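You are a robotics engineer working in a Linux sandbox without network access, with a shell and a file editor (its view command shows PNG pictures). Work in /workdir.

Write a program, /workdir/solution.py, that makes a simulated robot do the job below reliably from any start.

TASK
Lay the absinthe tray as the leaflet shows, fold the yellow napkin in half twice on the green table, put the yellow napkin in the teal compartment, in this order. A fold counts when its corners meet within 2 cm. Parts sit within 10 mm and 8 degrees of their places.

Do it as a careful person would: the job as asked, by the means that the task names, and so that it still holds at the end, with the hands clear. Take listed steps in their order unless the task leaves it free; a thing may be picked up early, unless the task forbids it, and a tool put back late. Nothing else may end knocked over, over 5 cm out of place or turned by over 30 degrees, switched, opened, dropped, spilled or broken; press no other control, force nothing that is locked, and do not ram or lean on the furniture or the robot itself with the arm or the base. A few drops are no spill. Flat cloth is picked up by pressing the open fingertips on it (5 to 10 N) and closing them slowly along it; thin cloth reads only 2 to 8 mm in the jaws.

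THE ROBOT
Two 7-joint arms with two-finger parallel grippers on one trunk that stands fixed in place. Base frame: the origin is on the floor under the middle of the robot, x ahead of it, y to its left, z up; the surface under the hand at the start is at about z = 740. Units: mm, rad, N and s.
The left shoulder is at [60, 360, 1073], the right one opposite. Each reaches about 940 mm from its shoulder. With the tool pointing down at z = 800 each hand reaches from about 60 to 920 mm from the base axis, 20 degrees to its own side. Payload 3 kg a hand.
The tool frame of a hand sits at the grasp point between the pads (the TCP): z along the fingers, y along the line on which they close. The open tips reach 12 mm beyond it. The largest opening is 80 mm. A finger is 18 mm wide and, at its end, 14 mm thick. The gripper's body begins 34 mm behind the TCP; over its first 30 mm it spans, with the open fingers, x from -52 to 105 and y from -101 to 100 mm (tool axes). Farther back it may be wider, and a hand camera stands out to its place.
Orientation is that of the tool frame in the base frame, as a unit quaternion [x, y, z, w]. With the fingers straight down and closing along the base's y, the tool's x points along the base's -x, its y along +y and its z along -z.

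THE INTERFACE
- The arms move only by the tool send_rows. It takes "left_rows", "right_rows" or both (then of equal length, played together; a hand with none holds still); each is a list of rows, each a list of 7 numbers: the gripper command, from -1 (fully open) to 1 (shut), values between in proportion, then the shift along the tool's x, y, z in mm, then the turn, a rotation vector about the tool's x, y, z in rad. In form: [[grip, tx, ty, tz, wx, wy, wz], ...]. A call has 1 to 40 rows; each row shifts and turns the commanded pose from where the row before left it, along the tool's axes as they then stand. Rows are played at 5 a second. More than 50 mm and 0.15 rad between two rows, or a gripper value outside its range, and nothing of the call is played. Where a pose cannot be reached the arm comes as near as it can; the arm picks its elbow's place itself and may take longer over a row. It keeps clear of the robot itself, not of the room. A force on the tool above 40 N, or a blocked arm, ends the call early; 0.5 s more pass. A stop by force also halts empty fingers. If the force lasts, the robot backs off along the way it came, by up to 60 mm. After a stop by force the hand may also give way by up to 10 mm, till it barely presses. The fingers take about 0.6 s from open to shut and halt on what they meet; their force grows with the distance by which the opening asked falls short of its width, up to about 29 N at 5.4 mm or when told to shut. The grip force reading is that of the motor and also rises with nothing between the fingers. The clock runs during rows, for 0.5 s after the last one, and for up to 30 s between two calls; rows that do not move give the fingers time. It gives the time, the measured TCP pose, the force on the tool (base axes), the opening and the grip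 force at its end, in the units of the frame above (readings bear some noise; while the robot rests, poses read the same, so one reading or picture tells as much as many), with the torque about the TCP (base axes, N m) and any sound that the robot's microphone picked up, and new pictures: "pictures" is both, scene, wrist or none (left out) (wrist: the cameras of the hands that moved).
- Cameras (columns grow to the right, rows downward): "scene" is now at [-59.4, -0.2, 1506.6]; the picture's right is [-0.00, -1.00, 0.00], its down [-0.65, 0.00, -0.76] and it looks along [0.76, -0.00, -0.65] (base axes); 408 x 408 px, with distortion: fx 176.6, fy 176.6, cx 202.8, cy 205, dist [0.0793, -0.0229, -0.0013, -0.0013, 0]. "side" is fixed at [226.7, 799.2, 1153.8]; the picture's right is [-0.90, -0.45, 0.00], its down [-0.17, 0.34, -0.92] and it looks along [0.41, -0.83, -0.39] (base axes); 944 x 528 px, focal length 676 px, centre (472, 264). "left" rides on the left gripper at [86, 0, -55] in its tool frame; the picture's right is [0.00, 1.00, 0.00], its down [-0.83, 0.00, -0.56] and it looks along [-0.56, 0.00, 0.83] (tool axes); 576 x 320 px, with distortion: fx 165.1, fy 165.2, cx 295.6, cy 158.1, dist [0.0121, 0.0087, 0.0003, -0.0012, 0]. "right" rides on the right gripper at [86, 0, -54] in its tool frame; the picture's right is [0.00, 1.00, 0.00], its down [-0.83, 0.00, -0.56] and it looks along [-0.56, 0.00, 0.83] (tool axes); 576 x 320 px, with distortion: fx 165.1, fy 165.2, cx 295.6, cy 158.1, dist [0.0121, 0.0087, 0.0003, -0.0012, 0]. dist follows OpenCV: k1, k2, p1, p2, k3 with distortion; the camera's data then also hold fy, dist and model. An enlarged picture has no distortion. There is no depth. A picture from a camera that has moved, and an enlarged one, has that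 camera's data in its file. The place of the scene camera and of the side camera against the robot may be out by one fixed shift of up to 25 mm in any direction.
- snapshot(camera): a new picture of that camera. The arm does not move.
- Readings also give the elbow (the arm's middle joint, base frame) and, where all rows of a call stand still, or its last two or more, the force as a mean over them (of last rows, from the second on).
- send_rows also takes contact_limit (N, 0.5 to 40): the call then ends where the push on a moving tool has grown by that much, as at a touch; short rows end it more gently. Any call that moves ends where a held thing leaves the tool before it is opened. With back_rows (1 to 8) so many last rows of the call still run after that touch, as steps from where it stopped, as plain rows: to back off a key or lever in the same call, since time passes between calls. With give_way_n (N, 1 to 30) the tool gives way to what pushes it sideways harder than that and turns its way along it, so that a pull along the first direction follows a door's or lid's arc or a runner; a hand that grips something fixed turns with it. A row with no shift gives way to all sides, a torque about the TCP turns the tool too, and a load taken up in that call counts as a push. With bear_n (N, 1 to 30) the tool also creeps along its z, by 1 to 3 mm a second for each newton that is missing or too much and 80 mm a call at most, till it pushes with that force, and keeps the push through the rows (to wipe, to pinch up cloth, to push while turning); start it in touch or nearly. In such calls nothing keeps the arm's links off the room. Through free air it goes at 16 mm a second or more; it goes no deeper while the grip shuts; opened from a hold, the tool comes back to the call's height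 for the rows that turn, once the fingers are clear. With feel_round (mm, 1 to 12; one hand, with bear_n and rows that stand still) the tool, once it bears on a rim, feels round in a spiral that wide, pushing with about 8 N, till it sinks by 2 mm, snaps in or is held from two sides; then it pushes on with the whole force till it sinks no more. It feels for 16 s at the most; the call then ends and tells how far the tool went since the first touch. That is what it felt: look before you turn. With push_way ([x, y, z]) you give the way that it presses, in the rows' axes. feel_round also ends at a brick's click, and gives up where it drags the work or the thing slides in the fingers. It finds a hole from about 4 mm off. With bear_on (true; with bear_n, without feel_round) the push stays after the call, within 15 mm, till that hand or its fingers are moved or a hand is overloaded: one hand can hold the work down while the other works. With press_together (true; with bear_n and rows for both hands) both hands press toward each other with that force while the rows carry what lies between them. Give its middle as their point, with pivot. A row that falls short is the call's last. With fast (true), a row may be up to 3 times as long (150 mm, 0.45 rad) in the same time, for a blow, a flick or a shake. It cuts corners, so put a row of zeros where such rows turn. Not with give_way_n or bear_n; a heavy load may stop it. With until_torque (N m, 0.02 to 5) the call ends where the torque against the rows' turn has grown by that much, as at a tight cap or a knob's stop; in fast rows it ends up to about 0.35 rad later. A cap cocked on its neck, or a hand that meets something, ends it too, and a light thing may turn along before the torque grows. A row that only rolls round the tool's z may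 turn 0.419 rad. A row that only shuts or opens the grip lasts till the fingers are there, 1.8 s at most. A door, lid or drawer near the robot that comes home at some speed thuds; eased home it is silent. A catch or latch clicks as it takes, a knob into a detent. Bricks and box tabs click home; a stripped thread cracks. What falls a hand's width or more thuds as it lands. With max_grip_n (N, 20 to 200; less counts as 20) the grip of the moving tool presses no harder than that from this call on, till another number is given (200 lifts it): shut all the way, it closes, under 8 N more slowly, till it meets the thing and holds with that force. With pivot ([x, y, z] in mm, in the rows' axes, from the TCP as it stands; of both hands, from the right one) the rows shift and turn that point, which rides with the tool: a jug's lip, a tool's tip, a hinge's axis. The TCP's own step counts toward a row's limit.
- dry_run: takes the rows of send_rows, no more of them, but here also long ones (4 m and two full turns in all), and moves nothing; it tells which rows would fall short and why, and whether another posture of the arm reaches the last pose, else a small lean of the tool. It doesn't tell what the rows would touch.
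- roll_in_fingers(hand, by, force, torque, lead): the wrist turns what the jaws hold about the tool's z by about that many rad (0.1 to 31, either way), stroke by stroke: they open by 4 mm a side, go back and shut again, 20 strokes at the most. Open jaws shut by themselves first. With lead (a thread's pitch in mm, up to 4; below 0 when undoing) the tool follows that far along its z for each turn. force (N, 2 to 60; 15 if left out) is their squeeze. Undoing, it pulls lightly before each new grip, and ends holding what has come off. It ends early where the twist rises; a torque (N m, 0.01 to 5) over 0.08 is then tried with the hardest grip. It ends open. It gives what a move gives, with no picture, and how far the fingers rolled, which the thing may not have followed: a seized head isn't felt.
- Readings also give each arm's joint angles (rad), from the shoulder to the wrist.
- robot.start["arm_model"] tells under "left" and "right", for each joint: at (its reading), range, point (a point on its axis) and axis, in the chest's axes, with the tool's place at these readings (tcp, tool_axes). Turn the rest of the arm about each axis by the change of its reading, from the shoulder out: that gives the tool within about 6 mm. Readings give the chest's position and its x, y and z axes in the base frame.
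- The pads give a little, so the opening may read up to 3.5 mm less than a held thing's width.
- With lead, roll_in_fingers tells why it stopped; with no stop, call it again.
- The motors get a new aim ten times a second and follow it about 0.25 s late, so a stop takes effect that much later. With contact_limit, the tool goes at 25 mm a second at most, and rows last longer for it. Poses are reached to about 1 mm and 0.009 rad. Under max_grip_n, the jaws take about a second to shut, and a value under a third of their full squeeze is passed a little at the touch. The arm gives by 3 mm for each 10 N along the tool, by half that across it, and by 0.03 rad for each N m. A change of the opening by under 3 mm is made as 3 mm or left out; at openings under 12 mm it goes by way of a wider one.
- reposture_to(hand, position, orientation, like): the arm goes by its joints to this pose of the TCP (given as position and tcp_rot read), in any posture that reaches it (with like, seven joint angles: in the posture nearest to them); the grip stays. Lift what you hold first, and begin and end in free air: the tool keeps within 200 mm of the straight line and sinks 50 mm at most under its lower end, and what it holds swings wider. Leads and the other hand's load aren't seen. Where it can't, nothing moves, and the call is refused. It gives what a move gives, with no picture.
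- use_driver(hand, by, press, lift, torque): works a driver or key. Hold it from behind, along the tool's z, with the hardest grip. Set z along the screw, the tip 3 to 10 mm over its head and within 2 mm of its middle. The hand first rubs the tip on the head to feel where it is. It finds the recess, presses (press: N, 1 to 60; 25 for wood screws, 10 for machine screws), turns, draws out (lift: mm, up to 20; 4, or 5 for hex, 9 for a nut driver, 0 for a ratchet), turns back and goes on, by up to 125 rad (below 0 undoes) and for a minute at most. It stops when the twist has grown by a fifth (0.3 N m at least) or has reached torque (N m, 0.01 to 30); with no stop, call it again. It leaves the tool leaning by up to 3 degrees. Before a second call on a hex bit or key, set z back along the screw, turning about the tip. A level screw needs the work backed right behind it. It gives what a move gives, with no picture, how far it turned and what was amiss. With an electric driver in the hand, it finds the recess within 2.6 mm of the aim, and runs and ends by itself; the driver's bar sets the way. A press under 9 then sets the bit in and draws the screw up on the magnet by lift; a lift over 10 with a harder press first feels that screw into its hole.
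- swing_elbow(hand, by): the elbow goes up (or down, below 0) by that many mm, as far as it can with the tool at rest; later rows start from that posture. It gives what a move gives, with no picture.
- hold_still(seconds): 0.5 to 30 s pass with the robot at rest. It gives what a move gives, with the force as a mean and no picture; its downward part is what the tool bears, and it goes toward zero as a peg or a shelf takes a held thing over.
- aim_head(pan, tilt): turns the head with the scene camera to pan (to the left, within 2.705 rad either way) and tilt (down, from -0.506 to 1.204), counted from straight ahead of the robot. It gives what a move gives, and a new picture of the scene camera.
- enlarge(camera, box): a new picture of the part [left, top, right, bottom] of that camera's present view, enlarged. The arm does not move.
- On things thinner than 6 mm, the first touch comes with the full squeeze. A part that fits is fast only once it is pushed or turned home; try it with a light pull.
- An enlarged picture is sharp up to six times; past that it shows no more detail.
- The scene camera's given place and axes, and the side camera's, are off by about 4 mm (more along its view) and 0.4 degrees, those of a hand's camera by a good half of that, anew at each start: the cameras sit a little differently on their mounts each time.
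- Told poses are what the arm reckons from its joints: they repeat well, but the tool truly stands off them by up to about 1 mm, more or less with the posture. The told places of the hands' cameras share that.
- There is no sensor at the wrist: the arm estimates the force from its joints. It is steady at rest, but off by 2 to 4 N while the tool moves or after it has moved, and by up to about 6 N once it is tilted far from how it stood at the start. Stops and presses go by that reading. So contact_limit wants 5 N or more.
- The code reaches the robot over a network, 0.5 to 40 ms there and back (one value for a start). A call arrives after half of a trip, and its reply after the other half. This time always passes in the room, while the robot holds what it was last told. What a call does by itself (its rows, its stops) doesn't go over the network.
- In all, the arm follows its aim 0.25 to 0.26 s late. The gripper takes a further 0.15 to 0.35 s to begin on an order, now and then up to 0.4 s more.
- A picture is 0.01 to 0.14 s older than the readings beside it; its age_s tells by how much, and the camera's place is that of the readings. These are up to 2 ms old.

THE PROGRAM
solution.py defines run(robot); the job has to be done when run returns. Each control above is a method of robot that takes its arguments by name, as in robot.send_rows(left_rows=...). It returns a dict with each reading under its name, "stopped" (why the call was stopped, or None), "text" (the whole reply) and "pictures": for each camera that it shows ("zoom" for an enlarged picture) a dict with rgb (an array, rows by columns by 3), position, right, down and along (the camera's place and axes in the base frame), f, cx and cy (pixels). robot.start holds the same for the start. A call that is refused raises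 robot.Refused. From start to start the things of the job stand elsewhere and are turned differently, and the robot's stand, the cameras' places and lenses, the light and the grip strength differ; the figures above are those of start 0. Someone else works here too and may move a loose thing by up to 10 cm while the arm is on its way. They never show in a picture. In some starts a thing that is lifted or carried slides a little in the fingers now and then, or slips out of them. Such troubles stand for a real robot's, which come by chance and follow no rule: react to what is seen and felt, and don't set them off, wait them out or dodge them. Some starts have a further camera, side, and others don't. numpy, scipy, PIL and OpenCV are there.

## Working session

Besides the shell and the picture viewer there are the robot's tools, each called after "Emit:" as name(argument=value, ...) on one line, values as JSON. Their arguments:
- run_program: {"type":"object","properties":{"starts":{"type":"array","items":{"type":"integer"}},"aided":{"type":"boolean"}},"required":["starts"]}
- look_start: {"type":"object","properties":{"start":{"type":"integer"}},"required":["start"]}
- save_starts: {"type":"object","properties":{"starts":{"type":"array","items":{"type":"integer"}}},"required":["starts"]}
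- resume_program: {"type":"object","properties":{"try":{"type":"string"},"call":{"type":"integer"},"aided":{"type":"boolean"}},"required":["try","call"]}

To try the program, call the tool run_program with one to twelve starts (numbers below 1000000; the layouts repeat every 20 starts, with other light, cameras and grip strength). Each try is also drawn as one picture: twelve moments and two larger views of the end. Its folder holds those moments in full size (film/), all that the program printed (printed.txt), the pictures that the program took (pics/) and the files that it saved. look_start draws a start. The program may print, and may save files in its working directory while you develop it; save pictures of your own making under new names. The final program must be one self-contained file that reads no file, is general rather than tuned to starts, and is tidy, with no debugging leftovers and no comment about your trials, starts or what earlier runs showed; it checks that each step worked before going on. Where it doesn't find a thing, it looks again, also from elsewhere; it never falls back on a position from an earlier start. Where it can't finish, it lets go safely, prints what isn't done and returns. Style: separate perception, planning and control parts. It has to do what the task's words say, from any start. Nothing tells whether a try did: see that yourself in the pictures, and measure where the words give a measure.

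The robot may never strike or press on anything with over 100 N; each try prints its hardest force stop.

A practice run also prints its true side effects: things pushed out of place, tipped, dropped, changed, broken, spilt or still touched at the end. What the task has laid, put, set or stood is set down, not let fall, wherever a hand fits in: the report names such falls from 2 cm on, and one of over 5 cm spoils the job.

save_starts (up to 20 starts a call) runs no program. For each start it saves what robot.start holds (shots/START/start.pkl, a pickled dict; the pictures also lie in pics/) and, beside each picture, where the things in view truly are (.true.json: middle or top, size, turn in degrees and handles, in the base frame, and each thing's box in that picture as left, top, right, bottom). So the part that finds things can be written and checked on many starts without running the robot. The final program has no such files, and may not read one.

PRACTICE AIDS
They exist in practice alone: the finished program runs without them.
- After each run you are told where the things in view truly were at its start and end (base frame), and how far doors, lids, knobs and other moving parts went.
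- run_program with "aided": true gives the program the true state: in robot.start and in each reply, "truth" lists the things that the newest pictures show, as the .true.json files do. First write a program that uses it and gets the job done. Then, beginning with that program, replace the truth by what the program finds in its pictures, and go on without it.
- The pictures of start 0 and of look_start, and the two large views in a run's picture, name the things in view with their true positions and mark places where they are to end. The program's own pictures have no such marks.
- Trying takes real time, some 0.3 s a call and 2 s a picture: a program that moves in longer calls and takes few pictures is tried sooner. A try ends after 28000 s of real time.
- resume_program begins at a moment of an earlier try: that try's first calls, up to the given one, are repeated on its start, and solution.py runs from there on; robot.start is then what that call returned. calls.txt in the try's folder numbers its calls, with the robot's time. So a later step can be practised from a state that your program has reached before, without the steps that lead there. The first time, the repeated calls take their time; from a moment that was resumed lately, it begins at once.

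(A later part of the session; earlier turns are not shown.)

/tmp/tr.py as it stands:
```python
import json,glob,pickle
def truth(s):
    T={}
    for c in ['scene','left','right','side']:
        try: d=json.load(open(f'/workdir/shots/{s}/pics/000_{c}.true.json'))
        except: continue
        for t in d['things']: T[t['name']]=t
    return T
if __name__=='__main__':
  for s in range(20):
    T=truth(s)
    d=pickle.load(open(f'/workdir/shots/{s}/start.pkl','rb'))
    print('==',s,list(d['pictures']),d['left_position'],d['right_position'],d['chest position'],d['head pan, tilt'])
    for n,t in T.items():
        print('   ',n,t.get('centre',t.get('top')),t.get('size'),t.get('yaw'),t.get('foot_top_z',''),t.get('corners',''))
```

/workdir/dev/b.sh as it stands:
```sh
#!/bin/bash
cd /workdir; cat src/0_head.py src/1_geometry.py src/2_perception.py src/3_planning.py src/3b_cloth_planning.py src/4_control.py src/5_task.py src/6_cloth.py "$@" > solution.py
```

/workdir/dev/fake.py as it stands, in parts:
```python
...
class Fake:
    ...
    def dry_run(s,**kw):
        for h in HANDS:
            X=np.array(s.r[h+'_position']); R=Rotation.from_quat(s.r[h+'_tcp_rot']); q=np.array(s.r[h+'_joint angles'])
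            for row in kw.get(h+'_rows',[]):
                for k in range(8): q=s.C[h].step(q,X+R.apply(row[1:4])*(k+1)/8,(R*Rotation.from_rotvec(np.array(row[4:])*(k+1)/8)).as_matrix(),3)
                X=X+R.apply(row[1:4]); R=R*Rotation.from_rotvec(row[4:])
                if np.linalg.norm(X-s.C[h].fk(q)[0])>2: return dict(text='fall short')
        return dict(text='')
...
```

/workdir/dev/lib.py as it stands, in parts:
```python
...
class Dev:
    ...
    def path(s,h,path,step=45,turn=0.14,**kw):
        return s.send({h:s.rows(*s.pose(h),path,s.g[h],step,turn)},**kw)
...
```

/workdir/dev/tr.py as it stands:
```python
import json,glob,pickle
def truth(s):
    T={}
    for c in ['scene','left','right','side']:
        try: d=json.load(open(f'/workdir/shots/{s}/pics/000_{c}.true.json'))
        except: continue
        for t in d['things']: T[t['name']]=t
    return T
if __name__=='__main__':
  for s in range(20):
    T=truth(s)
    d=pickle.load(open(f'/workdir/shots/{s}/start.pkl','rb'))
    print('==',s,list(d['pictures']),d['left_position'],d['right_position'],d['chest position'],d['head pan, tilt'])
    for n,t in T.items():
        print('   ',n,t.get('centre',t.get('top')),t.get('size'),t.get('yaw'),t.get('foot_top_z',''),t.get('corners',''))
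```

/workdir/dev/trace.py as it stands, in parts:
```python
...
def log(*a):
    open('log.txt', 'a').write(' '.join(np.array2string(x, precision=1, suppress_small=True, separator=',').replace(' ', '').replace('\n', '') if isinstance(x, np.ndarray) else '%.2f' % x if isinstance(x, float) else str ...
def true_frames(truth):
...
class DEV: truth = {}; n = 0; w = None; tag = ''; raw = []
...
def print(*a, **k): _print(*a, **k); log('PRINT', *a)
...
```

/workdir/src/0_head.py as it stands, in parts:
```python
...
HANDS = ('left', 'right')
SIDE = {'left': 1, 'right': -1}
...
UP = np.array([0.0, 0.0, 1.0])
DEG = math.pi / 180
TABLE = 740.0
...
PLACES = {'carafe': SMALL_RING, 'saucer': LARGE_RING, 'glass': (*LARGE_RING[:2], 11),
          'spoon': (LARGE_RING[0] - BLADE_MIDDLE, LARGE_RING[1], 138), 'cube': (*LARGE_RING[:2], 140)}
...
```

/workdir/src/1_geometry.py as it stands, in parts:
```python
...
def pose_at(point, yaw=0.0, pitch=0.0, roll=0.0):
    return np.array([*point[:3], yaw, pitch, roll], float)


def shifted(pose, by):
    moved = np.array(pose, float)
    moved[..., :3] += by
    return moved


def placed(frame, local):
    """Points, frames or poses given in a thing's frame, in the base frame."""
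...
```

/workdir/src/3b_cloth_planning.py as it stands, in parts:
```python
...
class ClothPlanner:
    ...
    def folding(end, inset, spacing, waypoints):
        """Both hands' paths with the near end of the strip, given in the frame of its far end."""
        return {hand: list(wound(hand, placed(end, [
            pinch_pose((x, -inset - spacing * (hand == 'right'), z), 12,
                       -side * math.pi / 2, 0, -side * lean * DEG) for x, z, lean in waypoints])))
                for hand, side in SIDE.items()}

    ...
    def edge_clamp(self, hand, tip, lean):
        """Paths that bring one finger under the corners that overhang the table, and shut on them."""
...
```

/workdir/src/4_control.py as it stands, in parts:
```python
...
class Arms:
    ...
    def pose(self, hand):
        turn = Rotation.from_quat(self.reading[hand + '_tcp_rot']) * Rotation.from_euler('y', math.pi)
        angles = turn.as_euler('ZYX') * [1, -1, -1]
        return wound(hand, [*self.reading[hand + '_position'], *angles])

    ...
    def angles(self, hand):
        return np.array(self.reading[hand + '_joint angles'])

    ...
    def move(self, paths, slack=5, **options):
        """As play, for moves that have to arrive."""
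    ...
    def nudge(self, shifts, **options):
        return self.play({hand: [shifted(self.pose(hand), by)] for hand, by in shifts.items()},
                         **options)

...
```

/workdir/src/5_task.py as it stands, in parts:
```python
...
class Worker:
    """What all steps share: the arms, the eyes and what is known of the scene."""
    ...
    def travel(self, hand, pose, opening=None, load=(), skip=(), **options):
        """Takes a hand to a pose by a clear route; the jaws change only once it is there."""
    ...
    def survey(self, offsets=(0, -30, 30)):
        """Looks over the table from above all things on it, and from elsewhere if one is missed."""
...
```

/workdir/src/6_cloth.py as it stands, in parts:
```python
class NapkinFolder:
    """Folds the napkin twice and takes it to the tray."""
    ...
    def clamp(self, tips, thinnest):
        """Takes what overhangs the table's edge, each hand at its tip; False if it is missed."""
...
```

```bash
cd /workdir; python3 - <<'E'
import sys; sys.path[:0]=['/workdir/dev']
from fake import *
for k in range(20):
    T=true_frames(list(truth(k).values())); F=T['table'][0]
    print(k,'F',F,'ty',T['table'][1],'glass',placed(T['tray'],PLACES['glass'])[:2].round(),'carafe',placed(T['tray'],PLACES['carafe'])[:2].round(),'nap',T['napkin_c'][:2].round(),'leaf',(T['leaflet'][:2]-[F,0]).round() if 'leaflet' in T else None,'rest',T['spoon'][:2].round(), 'loose',[T[n][:2].round().astype(int).tolist() for n in('glass','carafe','saucer')])
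E
```

```text
0 F 370.0 ty 0.0 glass [ 713. -319.] carafe [ 680. -415.] nap [566.   4.] leaf [450.  14.] rest [488. 363.] loose [[692, 263], [806, 349], [556, 222]]
1 F 320.0 ty 0.0 glass [ 565. -462.] carafe [ 467. -483.] nap [516.   4.] leaf [ 395. -123.] rest [464. 412.] loose [[608, 263], [699, 450], [469, 252]]
2 F 420.0 ty 50.0 glass [ 525. -303.] carafe [ 512. -203.] nap [616.  54.] leaf None rest [596. 458.] loose [[852, 414], [813, 105], [558, 295]]
3 F 370.0 ty 0.0 glass [ 543. -425.] carafe [ 525. -326.] nap [566.   4.] leaf [431.  -2.] rest [580. 422.] loose [[671, 218], [754, 332], [451, 242]]
4 F 420.0 ty 0.0 glass [ 766. -354.] carafe [ 742. -452.] nap [616.   4.] leaf [367.  62.] rest [551. 387.] loose [[694, 286], [804, 340], [481, 226]]
5 F 420.0 ty 0.0 glass [ 598. -266.] carafe [ 694. -296.] nap [650.   3.] leaf None rest [601. 375.] loose [[517, 469], [696, 284], [504, 263]]
6 F 470.0 ty 100.0 glass [ 633. -261.] carafe [ 628. -160.] nap [688.  95.] leaf None rest [670. 492.] loose [[679, 325], [834, 354], [537, 326]]
7 F 370.0 ty 100.0 glass [ 616. -155.] carafe [ 695. -217.] nap [566. 104.] leaf [488.  17.] rest [633. 493.] loose [[599, 298], [751, 308], [449, 334]]
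8 F 470.0 ty -50.0 glass [ 772. -382.] carafe [ 781. -482.] nap [650. -15.] leaf None rest [651. 325.] loose [[613, 420], [768, 220], [542, 170]]
9 F 370.0 ty -50.0 glass [ 526. -376.] carafe [ 526. -276.] nap [566. -46.] leaf [ 491. -161.] rest [633. 335.] loose [[867, 294], [709, 185], [546, 192]]
10 F 270.0 ty -100.0 glass [ 631. -481.] carafe [ 647. -580.] nap [ 476. -106.] leaf [ 405. -127.] rest [479. 314.] loose [[759, 249], [564, 114], [383, 170]]
11 F 470.0 ty -50.0 glass [ 865. -415.] carafe [ 888. -513.] nap [666. -46.] leaf None rest [656. 335.] loose [[862, 211], [876, 352], [600, 179]]
12 F 270.0 ty -50.0 glass [ 432. -526.] carafe [ 367. -449.] nap [466. -46.] leaf [413.  61.] rest [536. 337.] loose [[468, 235], [352, 402], [345, 202]]
13 F 370.0 ty 0.0 glass [ 562. -406.] carafe [ 605. -314.] nap [543.  -3.] leaf None rest [567. 368.] loose [[577, 214], [788, 158], [435, 242]]
14 F 420.0 ty -100.0 glass [ 691. -602.] carafe [ 592. -585.] nap [604. -77.] leaf None rest [608. 261.] loose [[660, 154], [777, 154], [512, 159]]
15 F 470.0 ty -50.0 glass [ 816. -475.] carafe [ 746. -547.] nap [666. -46.] leaf [399.  41.] rest [689. 345.] loose [[689, 156], [783, 160], [554, 225]]
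16 F 270.0 ty 0.0 glass [ 623. -316.] carafe [ 592. -411.] nap [466.   4.] leaf [487.  10.] rest [449. 366.] loose [[553, 250], [667, 34], [380, 251]]
17 F 420.0 ty 100.0 glass [ 549. -219.] carafe [ 573. -121.] nap [616. 104.] leaf None rest [706. 505.] loose [[705, 350], [815, 295], [527, 340]]
18 F 320.0 ty 0.0 glass [ 652. -496.] carafe [ 556. -525.] nap [516.   4.] leaf [468.  74.] rest [436. 395.] loose [[709, 380], [656, 218], [439, 247]]
19 F 420.0 ty 0.0 glass [ 639. -270.] carafe [ 733. -308.] nap [616.   4.] leaf [468. -71.] rest [543. 376.] loose [[634, 485], [810, 212], [526, 243]]
```

```bash
cd /workdir; cat dev/y.py | head -30; cat > dev/y5.py <<'E'
def dry(arms, paths):
    rows = {h + '_rows': arms.rows(np.array([np.append(arms.pose(h), 80), *p])) for h, p in paths.items()}
    t = arms.robot.dry_run(**rows)['text']
    return 'ok' if 'fall short' not in t else t[0].upper() + ('a' if 'other arm' in t else 't' if 'meet' in t else 'r')
def run(robot):
    w = Worker(robot); w.survey(); f = NapkinFolder(w); arms = w.arms; F = w.scene['table'][0] = DEV.truth['table'][0]; ty = DEV.truth['table'][1]
    for y0 in (-50, 10, 60, 100, 140):
        for look in (0, 20):
            tips = {h: np.array([F - 25, y0 + 64 * s, 741]) for h, s in SIDE.items()}
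            try:
                for h in HANDS[::-1] if y0 == -50 else HANDS:
                    s = SIDE[h]; w.travel(h, pose_at(tips[h] + (60 - 1.5 * look, 25 * s, 170), -s * math.pi / 2, 0, -s * look * DEG), 80)
            except Trouble as e: log('F', F, 'y', y0, 'look', look, e); continue
            res = {}
            for lean in (32, 27, 22, 19, 16):
                res[lean] = dry(arms, {h: shifted(sum(f.planner.edge_clamp(h, tips[h], lean * DEG), []), (-5, 0, 0)) for h in HANDS})
            log('F', F, 'y', y0, 'look', look, res, arms.angles('left'))
            if look == 0 and (y0 == 100 and ty > 50 or y0 == 10 and F < 330):
                try:
                    f.clamp(tips, -1); log(' clamp', arms.angles('left'), arms.angles('right'))
                    end = np.array([min(620, F + 235), y0 + 72, TABLE, 0]); arms.nudge({hand: UP * 15 for hand in HANDS})
                    arms.move(f.planner.folding(end, 8, 130, f.planner.RAISING[:1]), step=14, rest=1, slack=10); log(' raised', arms.angles('left'), arms.angles('right'))
                    arms.move(f.planner.folding(end, 8, 130, f.planner.RAISING[1:2]), step=14, rest=1, slack=10); log(' raised', arms.angles('left'), arms.angles('right'))
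                except Trouble as e: log(e)
                arms.nudge({hand: UP * 80 + [0, 30 * SIDE[hand], 0] for hand in HANDS})
E
bash dev/b.sh dev/trace.py dev/y5.py
```

```text
# ---- cloth-only harness with true perception
def head_truth(point, span, tag):
    DEV.tag = tag; DEV.w.eyes.head.look(np.array(point[:3], float), span); return DEV.truth['napkin']
def begin(robot):
    w = Worker(robot); f = NapkinFolder(w); DEV.truth.update(true_frames(robot.start['truth']))
    w.scene.update({k: v for k, v in DEV.truth.items() if not k.startswith('napkin')}); w.eyes.napkin = DEV.truth['napkin'] * [1, 1, 0] + UP * 741
    f.look_at_napkin = lambda *a: None
    w.eyes.flat_napkin = lambda hand: w.eyes.napkin; w.eyes.napkin_sides = lambda: w.eyes.napkin
    def strip(hand, way):
        C = head_truth(w.eyes.napkin.mean(0), 330, 'strip'); NL, NR, FR, FL = C
        r = np.array([*C.mean(0)[:2], 741, bearing(NL + FL - NR - FR) - math.pi / 2]); r = placed(r, (-1.5, 2, 0, 0))
        log('NAP strip', r[3] / DEG, seen_from(r, C)[[0, 3, 2, 1], :2].round().astype(int)); return r
    w.eyes.strip = strip
    return w, f
def final(point, tag='free'):
    w = DEV.w
    w.arms.play({h: [shifted(w.arms.pose(h), (0, 170 * SIDE[h], 1020 - w.arms.pose(h)[2]))] for h in HANDS})
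    head_truth(point, 260, tag); nap(tag); snap(tag, point, 200, ('side',))
def run(robot):
    try: trial(Tape(robot))
    except Exception: log(traceback.format_exc()); print('EXC')
```

Emit:
run_program(starts=[627,637,626,636,638], aided=true)

```text
start 627: the program ran to its end; ended at 92 s after 96 calls; force stops 0; side effects: none; picture: runs/076_start627/film.png
truly, at the start (base frame, mm): walnut serving tray middle [583.0, -261.0, 751.0], turned -38.0 degrees; corked water carafe middle [751.0, 308.0, 794.0], turned -127.0 degrees; green-rimmed saucer middle [449.0, 334.0, 749.0], turned 87.0 degrees; absinthe glass middle [599.0, 298.0, 803.0], turned 3.0 degrees; slotted spoon middle [633.0, 493.0, 760.0], turned 153.0 degrees; sugar cube middle [726.0, 194.0, 748.0], turned 96.0 degrees; yellow napkin middle [566.0, 104.0, 740.0], its own corners [[403.0, 254.0, 741.0], [416.0, -48.0, 741.0], [720.0, -41.0, 741.0], [706.0, 262.0, 741.0]], 100% lying open; green table top [720.0, 100.0, 740.0], turned -90.0 degrees; teal compartment top [543.0, -313.0, 746.0], turned -38.0 degrees; spoon rest middle [650.0, 484.0, 749.0], turned -117.0 degrees
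truly, at the end (base frame, mm): walnut serving tray middle [583.0, -261.0, 751.0], turned -38.0 degrees; corked water carafe middle [751.0, 308.0, 794.0], turned -127.0 degrees; green-rimmed saucer middle [449.0, 334.0, 749.0], turned 87.0 degrees; absinthe glass middle [599.0, 298.0, 803.0], turned 3.0 degrees; slotted spoon middle [633.0, 493.0, 760.0], turned 153.0 degrees; sugar cube middle [726.0, 194.0, 748.0], turned 96.0 degrees; yellow napkin middle [566.0, 104.0, 740.0], its own corners [[403.0, 254.0, 741.0], [416.0, -48.0, 741.0], [720.0, -41.0, 741.0], [706.0, 262.0, 741.0]], 100% lying open; green table top [720.0, 100.0, 740.0], turned -90.0 degrees; teal compartment top [543.0, -313.0, 746.0], turned -38.0 degrees; spoon rest middle [650.0, 484.0, 749.0], turned -117.0 degrees

start 637: the program ran to its end; ended at 88 s after 95 calls; force stops 0; side effects: none; picture: runs/076_start637/film.png
truly, at the start (base frame, mm): walnut serving tray middle [659.0, -206.0, 751.0], turned 76.0 degrees; corked water carafe middle [815.0, 295.0, 794.0], turned 42.0 degrees; green-rimmed saucer middle [526.0, 341.0, 749.0], turned -93.0 degrees; absinthe glass middle [705.0, 350.0, 803.0], turned -93.0 degrees; slotted spoon middle [706.0, 506.0, 760.0], turned 152.0 degrees; sugar cube middle [612.0, 305.0, 748.0], turned -152.0 degrees; yellow napkin middle [616.0, 104.0, 740.0], its own corners [[453.0, 254.0, 741.0], [466.0, -48.0, 741.0], [770.0, -40.0, 741.0], [756.0, 262.0, 741.0]], 100% lying open; green table top [770.0, 100.0, 740.0], turned -90.0 degrees; teal compartment top [724.0, -222.0, 746.0], turned 76.0 degrees; spoon rest middle [723.0, 497.0, 749.0], turned -118.0 degrees
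truly, at the end (base frame, mm): walnut serving tray middle [659.0, -206.0, 751.0], turned 76.0 degrees; corked water carafe middle [815.0, 295.0, 794.0], turned 42.0 degrees; green-rimmed saucer middle [526.0, 341.0, 749.0], turned -93.0 degrees; absinthe glass middle [705.0, 350.0, 803.0], turned -93.0 degrees; slotted spoon middle [706.0, 506.0, 760.0], turned 152.0 degrees; sugar cube middle [612.0, 305.0, 748.0], turned -152.0 degrees; yellow napkin middle [616.0, 104.0, 740.0], its own corners [[453.0, 254.0, 741.0], [466.0, -48.0, 741.0], [770.0, -40.0, 741.0], [756.0, 262.0, 741.0]], 100% lying open; green table top [770.0, 100.0, 740.0], turned -90.0 degrees; teal compartment top [724.0, -222.0, 746.0], turned 76.0 degrees; spoon rest middle [723.0, 497.0, 749.0], turned -118.0 degrees

start 626: the program ran to its end; ended at 91 s after 95 calls; force stops 0; side effects: none; picture: runs/076_start626/film.png
truly, at the start (base frame, mm): walnut serving tray middle [735.0, -216.0, 751.0], turned 93.0 degrees; corked water carafe middle [834.0, 354.0, 794.0], turned -136.0 degrees; green-rimmed saucer middle [537.0, 326.0, 749.0], turned -85.0 degrees; absinthe glass middle [679.0, 325.0, 803.0], turned 152.0 degrees; slotted spoon middle [670.0, 492.0, 760.0], turned 158.0 degrees; sugar cube middle [779.0, 288.0, 748.0], turned -101.0 degrees; yellow napkin middle [688.0, 95.0, 740.0], its own corners [[523.0, 244.0, 741.0], [539.0, -58.0, 741.0], [843.0, -48.0, 741.0], [827.0, 254.0, 741.0]], 100% lying open; green table top [820.0, 100.0, 740.0], turned -90.0 degrees; teal compartment top [801.0, -212.0, 746.0], turned 93.0 degrees
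truly, at the end (base frame, mm): walnut serving tray middle [735.0, -216.0, 751.0], turned 93.0 degrees; corked water carafe middle [834.0, 354.0, 794.0], turned -136.0 degrees; green-rimmed saucer middle [537.0, 326.0, 749.0], turned -85.0 degrees; absinthe glass middle [679.0, 325.0, 803.0], turned 152.0 degrees; slotted spoon middle [670.0, 492.0, 760.0], turned 158.0 degrees; sugar cube middle [779.0, 288.0, 748.0], turned -101.0 degrees; yellow napkin middle [688.0, 95.0, 740.0], its own corners [[523.0, 244.0, 741.0], [539.0, -58.0, 741.0], [843.0, -48.0, 741.0], [827.0, 254.0, 741.0]], 100% lying open; green table top [820.0, 100.0, 740.0], turned -90.0 degrees; teal compartment top [801.0, -212.0, 746.0], turned 93.0 degrees; spoon rest middle [687.0, 485.0, 749.0], turned -112.0 degrees

start 636: the program ran to its end; ended at 121 s after 127 calls; force stops 0; side effects: none; picture: runs/076_start636/film.png
truly, at the start (base frame, mm): walnut serving tray middle [512.0, -321.0, 751.0], turned -108.0 degrees; corked water carafe middle [667.0, 34.0, 794.0], turned -122.0 degrees; green-rimmed saucer middle [380.0, 251.0, 749.0], turned -102.0 degrees; absinthe glass middle [553.0, 250.0, 803.0], turned -118.0 degrees; slotted spoon middle [449.0, 366.0, 760.0], turned 177.0 degrees; sugar cube middle [411.0, 94.0, 749.0], turned 61.0 degrees; yellow napkin middle [466.0, 4.0, 740.0], its own corners [[303.0, 154.0, 741.0], [316.0, -148.0, 741.0], [620.0, -141.0, 741.0], [606.0, 162.0, 741.0]], 100% lying open; green table top [620.0, 0.0, 740.0], turned -90.0 degrees; teal compartment top [449.0, -300.0, 746.0], turned -108.0 degrees; spoon rest middle [468.0, 365.0, 749.0], turned -93.0 degrees; leaflet middle [853.0, 12.0, 873.0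], turned -89.0 degrees
truly, at the end (base frame, mm): walnut serving tray middle [512.0, -321.0, 751.0], turned -108.0 degrees; corked water carafe middle [667.0, 34.0, 794.0], turned -122.0 degrees; green-rimmed saucer middle [380.0, 251.0, 749.0], turned -102.0 degrees; absinthe glass middle [553.0, 250.0, 803.0], turned -118.0 degrees; slotted spoon middle [449.0, 366.0, 760.0], turned 177.0 degrees; sugar cube middle [411.0, 94.0, 749.0], turned 61.0 degrees; yellow napkin middle [466.0, 4.0, 740.0], its own corners [[303.0, 154.0, 741.0], [316.0, -148.0, 741.0], [620.0, -141.0, 741.0], [606.0, 162.0, 741.0]], 100% lying open; green table top [620.0, 0.0, 740.0], turned -90.0 degrees; teal compartment top [449.0, -300.0, 746.0], turned -108.0 degrees; spoon rest middle [468.0, 365.0, 749.0], turned -93.0 degrees

start 638: the program ran to its end; ended at 102 s after 103 calls; force stops 0; side effects: none; picture: runs/076_start638/film.png
truly, at the start (base frame, mm): walnut serving tray middle [584.0, -408.0, 751.0], turned -163.0 degrees; corked water carafe middle [656.0, 218.0, 794.0], turned 92.0 degrees; green-rimmed saucer middle [439.0, 247.0, 749.0], turned 176.0 degrees; absinthe glass middle [709.0, 380.0, 803.0], turned -34.0 degrees; slotted spoon middle [436.0, 395.0, 760.0], turned 161.0 degrees; sugar cube middle [531.0, 63.0, 749.0], turned 179.0 degrees; yellow napkin middle [516.0, 4.0, 740.0], its own corners [[353.0, 154.0, 741.0], [366.0, -148.0, 741.0], [670.0, -141.0, 741.0], [656.0, 162.0, 741.0]], 100% lying open; green table top [670.0, 0.0, 740.0], turned -90.0 degrees; teal compartment top [565.0, -345.0, 746.0], turned -163.0 degrees; leaflet middle [884.0, 79.0, 873.0], turned -87.0 degrees; spoon rest middle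 [454.0, 389.0, 749.0], turned -109.0 degrees
truly, at the end (base frame, mm): walnut serving tray middle [584.0, -408.0, 751.0], turned -163.0 degrees; corked water carafe middle [656.0, 218.0, 794.0], turned 92.0 degrees; green-rimmed saucer middle [439.0, 247.0, 749.0], turned 176.0 degrees; absinthe glass middle [709.0, 380.0, 803.0], turned -34.0 degrees; slotted spoon middle [436.0, 395.0, 760.0], turned 161.0 degrees; sugar cube middle [531.0, 63.0, 749.0], turned 179.0 degrees; yellow napkin middle [516.0, 4.0, 740.0], its own corners [[353.0, 154.0, 741.0], [366.0, -148.0, 741.0], [670.0, -141.0, 741.0], [656.0, 162.0, 741.0]], 100% lying open; green table top [670.0, 0.0, 740.0], turned -90.0 degrees; teal compartment top [565.0, -345.0, 746.0], turned -163.0 degrees; spoon rest middle [454.0, 389.0, 749.0], turned -109.0 degrees
```

```bash
cd /workdir; for r in runs/076*; do grep -vE '^  rec' $r/log.txt | sed 's/ #.*//; s/NAP //' | tr -d "'" | cut -c1-230; done
```

```text
F 470.00 y -50 look 0 {32: ok, 27: ok, 22: ok, 19: ok, 16: ok} [0.5,0.2,0.1,2.2,-0.,0.7,-0.9]
F 470.00 y -50 look 20 {32: ok, 27: ok, 22: ok, 19: ok, 16: ok} [0.7,0.1,-0.,2.5,-0.6,0.3,-0.4]
F 470.00 y 10 look 0 {32: ok, 27: ok, 22: ok, 19: ok, 16: ok} [0.5,0.2,0.,2.3,-0.,0.7,-1.]
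F 470.00 y 10 look 20 {32: ok, 27: ok, 22: ok, 19: ok, 16: ok} [0.6,0.,-0.,2.6,-0.7,0.3,-0.4]
F 470.00 y 60 look 0 {32: ok, 27: ok, 22: ok, 19: ok, 16: ok} [0.5,0.1,-0.,2.4,0.,0.6,-1.1]
F 470.00 y 60 look 20 {32: ok, 27: ok, 22: ok, 19: ok, 16: ok} [0.5,-0.,-0.,2.7,-0.7,0.2,-0.5]
F 470.00 y 100 look 0 {32: ok, 27: ok, 22: ok, 19: ok, 16: ok} [0.4,0.1,-0.1,2.5,0.,0.6,-1.2]
clamp True 0.00 0.00 lean 27 F [0.9,1.3,-0.3]
 clamp [0.6,0.5,-0.2,2.4,-2.4,0.2,1.2] [1.3,0.7,-0.5,2.2,-0.9,0.,0.3]
 raised [1.5,0.6,-1.2,2.5,-2.,-0.5,1.] [0.9,0.3,0.,2.4,-0.5,0.3,-0.3]
  STOP left None [-21.8,0.4,-5.6] [438.2,164.4,838.4,-1.6,0.,-0.1] [0.8,0.5,-0.4,2.1,-2.9,-0.6,1.8] [left hand out of reach, approached as far as the arm can: row 5 (row 5: joint 5, 6 at its end (1 is at the shoulder); short by 9.
  STOP right None [-14.3,0.3,-2.9] [445.7,34.3,841.1,1.6,0.,0.] [0.6,0.4,0.2,2.2,-0.2,0.5,-0.7] [left hand out of reach, approached as far as the arm can: row 5 (row 5: joint 5, 6 at its end (1 is at the shoulder); short by 9.0 mm
the left hand fell short
  STOP left None [-0.6,-25.8,-71.3] [437.6,168.6,847.1,-1.6,0.,-0.1] [0.8,0.5,-0.4,2.1,-2.9,-0.6,1.8] [left hand out of reach, approached as far as the arm can: row 1 (row 1: joint 5, 6 at its end (1 is at the shoulder); short by 
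  STOP right None [0.1,14.6,-40.4] [445.8,18.9,880.7,1.6,0.,0.] [0.6,0.3,0.2,2.3,-0.1,0.6,-0.7] [left hand out of reach, approached as far as the arm can: row 1 (row 1: joint 5, 6 at its end (1 is at the shoulder); short by 33.0 m
F 470.00 y 100 look 20 {32: ok, 27: ok, 22: Lr, 19: Lr, 16: Lr} [1.6,0.6,-1.4,2.3,-2.2,-0.5,1.1]
  STOP left None [-18.5,-24.,0.7] [486.5,205.,911.7,-1.6,0.,-0.2] [0.9,0.4,-0.7,2.1,-2.9,-0.6,1.7] [left hand out of reach, approached as far as the arm can: row 3 (row 3: joint 5, 6 at its end (1 is at the shoulder); short by 6.0
F 470.00 y 140 look 0 the left hand fell short
F 470.00 y 140 look 20 {32: ok, 27: ok, 22: Lr, 19: Lr, 16: Lr} [1.5,0.5,-1.4,2.4,-2.2,-0.5,1.]
F 370.00 y -50 look 0 {32: ok, 27: ok, 22: ok, 19: ok, 16: ok} [0.6,0.,0.2,2.5,-0.,0.6,-0.8]
F 370.00 y -50 look 20 {32: ok, 27: ok, 22: ok, 19: ok, 16: ok} [0.6,-0.1,0.2,2.7,-0.7,0.4,-0.1]
F 370.00 y 10 look 0 {32: ok, 27: ok, 22: ok, 19: ok, 16: ok} [0.6,-0.1,0.1,2.6,0.,0.6,-0.9]
F 370.00 y 10 look 20 {32: ok, 27: ok, 22: ok, 19: ok, 16: ok} [0.4,-0.2,0.3,2.8,-0.7,0.3,-0.2]
F 370.00 y 60 look 0 {32: ok, 27: ok, 22: ok, 19: ok, 16: ok} [0.6,-0.1,-0.,2.7,-0.,0.6,-1.]
F 370.00 y 60 look 20 {32: ok, 27: ok, 22: ok, 19: ok, 16: ok} [0.4,-0.3,0.2,2.9,-0.7,0.2,-0.4]
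F 370.00 y 100 look 0 {32: ok, 27: ok, 22: ok, 19: ok, 16: ok} [0.6,-0.2,-0.2,2.8,-0.1,0.6,-1.1]
clamp True 0.00 0.00 lean 27 F [1.7,0.6,0.7]
 clamp [0.2,0.3,0.3,2.7,-2.3,0.4,1.1] [1.1,0.5,-0.2,2.3,-1.5,0.3,0.8]
 raised [0.1,0.1,0.3,2.9,-0.9,0.1,-0.3] [0.7,0.3,0.2,2.4,-0.6,0.3,-0.1]
 raised [-0.1,0.1,0.5,2.6,-0.2,0.4,-1.] [0.4,0.4,0.4,2.2,-0.3,0.6,-0.6]
F 370.00 y 100 look 20 {32: ok, 27: ok, 22: ok, 19: ok, 16: ok} [0.2,-0.3,0.3,3.,-0.5,0.1,-0.6]
F 370.00 y 140 look 0 {32: ok, 27: ok, 22: ok, 19: ok, 16: ok} [0.5,-0.2,-0.2,2.8,-0.1,0.6,-1.1]
F 370.00 y 140 look 20 {32: ok, 27: ok, 22: ok, 19: ok, 16: ok} [0.5,-0.4,-0.2,3.,-0.9,0.2,-0.5]
F 270.00 y -50 look 0 {32: Lt, 27: Lt, 22: ok, 19: ok, 16: ok} [0.8,-0.1,0.1,2.7,0.,0.6,-0.7]
  REFUSED reposture right [274.7,-138.8,911.,1.6,-0.,0.3]
F 270.00 y -50 look 20 {32: Lt, 27: La, 22: La, 19: La, 16: La} [0.7,-0.2,0.3,2.8,-0.6,0.4,-0.]
  REFUSED reposture right [274.8,-138.8,911.,1.6,0.,0.3]
F 270.00 y 10 look 0 {32: Lt, 27: Lt, 22: ok, 19: ok, 16: ok} [0.9,-0.3,-0.1,2.9,-0.1,0.6,-0.7]
clamp True 0.00 0.00 lean 22 F [-0.6,0.4,0.1]
 clamp [0.6,0.3,0.3,2.7,-1.9,0.4,1.1] [0.3,0.4,0.6,2.6,-1.8,0.5,1.]
 raised [0.5,0.,0.4,2.9,-0.8,0.2,0.1] [0.2,0.1,0.7,2.8,-0.9,0.2,0.2]
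 raised [0.3,0.1,0.4,2.7,-0.1,0.4,-0.7] [-0.1,0.2,0.9,2.7,-0.3,0.4,-0.5]
F 270.00 y 10 look 20 {32: Lt, 27: Lt, 22: ok, 19: ok, 16: ok} [0.6,-0.4,0.4,3.,-0.4,0.3,-0.2]
F 270.00 y 60 look 0 {32: Lt, 27: Lt, 22: ok, 19: ok, 16: ok} [0.8,-0.4,-0.1,3.,-0.1,0.6,-0.8]
  REFUSED reposture left [275.7,148.4,911.,-1.6,-0.,-0.3]
F 270.00 y 60 look 20 {32: Lt, 27: Lt, 22: ok, 19: La, 16: ok} [-0.,-1.6,1.6,3.,1.5,1.2,-1.5]
  REFUSED reposture left [275.7,148.4,911.,-1.6,-0.,-0.3]
F 270.00 y 100 look 0 {32: La, 27: La, 22: La, 19: La, 16: La} [0.4,-0.5,0.3,3.,0.2,0.6,-1.1]
  STOP left None [14.9,0.2,-0.6] [289.9,189.2,910.4,-1.6,-0.,-0.2] [-0.3,-1.7,1.5,3.,1.5,1.5,-1.7] [left hand out of reach, approached as far as the arm can: row 4 (row 4: joint 4 at its end (1 is at the shoulder); short by 7.0 mm
F 270.00 y 100 look 20 the left hand fell short
  REFUSED reposture left [289.9,189.2,910.4,-1.6,-0.,-0.2]
F 270.00 y 140 look 0 {32: La, 27: La, 22: La, 19: La, 16: La} [-0.2,-0.8,0.9,3.,0.8,0.8,-1.6]
  STOP left None [23.4,-0.1,0.7] [298.4,228.9,911.7,-1.6,-0.,-0.1] [-0.4,-1.5,1.4,3.,1.4,1.4,-1.9] [left hand out of reach, approached as far as the arm can: row 3 (row 3: joint 4 at its end (1 is at the shoulder); short by 7.0 mm
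F 270.00 y 140 look 20 the left hand fell short
F 420.00 y -50 look 0 {32: ok, 27: ok, 22: ok, 19: ok, 16: ok} [0.6,0.1,0.1,2.4,-0.,0.6,-0.9]
F 420.00 y -50 look 20 {32: ok, 27: ok, 22: ok, 19: ok, 16: ok} [0.6,0.,0.1,2.6,-0.7,0.4,-0.2]
F 420.00 y 10 look 0 {32: ok, 27: ok, 22: ok, 19: ok, 16: ok} [0.5,0.,0.1,2.5,-0.,0.6,-1.]
F 420.00 y 10 look 20 {32: ok, 27: ok, 22: ok, 19: ok, 16: ok} [0.5,-0.1,0.1,2.7,-0.7,0.3,-0.3]
F 420.00 y 60 look 0 {32: ok, 27: ok, 22: ok, 19: ok, 16: ok} [0.5,-0.,-0.,2.6,0.,0.6,-1.1]
F 420.00 y 60 look 20 {32: ok, 27: ok, 22: ok, 19: ok, 16: ok} [0.4,-0.1,0.1,2.8,-0.7,0.2,-0.4]
F 420.00 y 100 look 0 {32: ok, 27: ok, 22: ok, 19: ok, 16: ok} [0.5,-0.1,-0.1,2.6,-0.,0.6,-1.1]
clamp True 0.00 0.00 lean 27 F [0.4,1.2,0.9]
 clamp [0.4,0.4,0.,2.5,-2.3,0.3,1.2] [1.2,0.6,-0.4,2.2,-1.3,0.2,0.6]
 raised [0.5,0.1,-0.,2.8,-0.8,0.1,-0.4] [0.7,0.3,0.1,2.4,-0.5,0.3,-0.2]
 raised [0.2,0.2,0.3,2.6,-0.1,0.4,-1.] [0.5,0.4,0.3,2.2,-0.2,0.6,-0.6]
F 420.00 y 100 look 20 {32: ok, 27: ok, 22: ok, 19: ok, 16: ok} [0.2,-0.2,0.2,2.9,-0.6,0.1,-0.6]
F 420.00 y 140 look 0 {32: ok, 27: ok, 22: ok, 19: ok, 16: ok} [0.4,-0.1,-0.1,2.7,-0.,0.6,-1.2]
F 420.00 y 140 look 20 {32: ok, 27: ok, 22: ok, 19: ok, 16: ok} [0.1,-0.2,0.1,2.9,-0.6,0.1,-0.7]
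F 320.00 y -50 look 0 {32: ok, 27: ok, 22: ok, 19: ok, 16: ok} [0.7,-0.,0.1,2.6,0.,0.6,-0.7]
  STOP right None [114.5,94.9,-0.2] [439.5,-44.1,910.8,1.6,-0.,0.2] [0.3,0.1,0.4,2.5,-0.4,0.4,-0.5] [right hand out of reach, approached as far as the arm can: row 7 (row 7: the arm would meet the other arm; short by 26.0 mm and 0
F 320.00 y -50 look 20 the right hand fell short
F 320.00 y 10 look 0 {32: ok, 27: ok, 22: ok, 19: ok, 16: ok} [0.7,-0.2,0.1,2.7,0.,0.6,-0.9]
clamp True 0.00 0.00 lean 27 F [0.5,2.1,2.3]
 clamp [0.5,0.4,0.3,2.6,-1.9,0.5,1.1] [0.4,0.4,0.4,2.6,-1.9,0.5,1.1]
 raised [0.3,0.1,0.4,2.8,-0.9,0.2,-0.] [0.2,0.1,0.5,2.7,-0.9,0.2,0.]
 raised [0.1,0.2,0.6,2.6,-0.3,0.4,-0.7] [-0.,0.2,0.7,2.5,-0.4,0.4,-0.6]
F 320.00 y 10 look 20 {32: ok, 27: ok, 22: ok, 19: ok, 16: ok} [0.4,-0.3,0.4,2.9,-0.6,0.3,-0.2]
F 320.00 y 60 look 0 {32: ok, 27: ok, 22: ok, 19: ok, 16: ok} [0.7,-0.3,-0.1,2.8,-0.,0.6,-0.9]
  STOP left None [114.9,-95.4,-0.3] [439.9,53.6,910.7,-1.6,0.,-0.2] [0.7,0.,0.,2.5,-0.3,0.4,-0.6] [left hand out of reach, approached as far as the arm can: row 6 (row 6: the arm would meet the other arm; short by 23.0 mm and 0.03
F 320.00 y 60 look 20 the left hand fell short
F 320.00 y 100 look 0 {32: ok, 27: ok, 22: ok, 19: ok, 16: ok} [0.6,-0.3,-0.1,2.9,-0.1,0.6,-1.]
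  REFUSED reposture left [325.4,189.,911.,-1.6,-0.,-0.3]
F 320.00 y 100 look 20 {32: La, 27: La, 22: ok, 19: ok, 16: ok} [-0.2,-1.,1.4,3.,1.3,0.6,-1.7]
  REFUSED reposture left [325.5,188.9,911.,-1.6,0.,-0.3]
F 320.00 y 140 look 0 {32: Lt, 27: ok, 22: ok, 19: ok, 16: ok} [0.2,-0.4,0.3,3.,0.2,0.6,-1.3]
  STOP left None [10.3,0.3,-0.4] [335.3,229.3,910.6,-1.6,0.,-0.2] [-0.4,-1.,1.3,3.,1.3,0.8,-1.9] [left hand out of reach, approached as far as the arm can: row 5 (row 5: joint 4 at its end (1 is at the shoulder); short by 7.0 mm a
  STOP right None [10.3,-0.1,0.6] [335.3,50.9,911.6,1.6,0.,0.2] [0.9,0.1,0.1,2.5,-0.4,0.5,-0.2] [right hand out of reach, approached as far as the arm can: row 5 (row 5: the arm would meet the other arm; short by 7.0 mm and 0.087 
F 320.00 y 140 look 20 {32: La, 27: La, 22: La, 19: La, 16: La} [-0.4,-1.,1.3,3.,1.3,0.8,-1.9]
```

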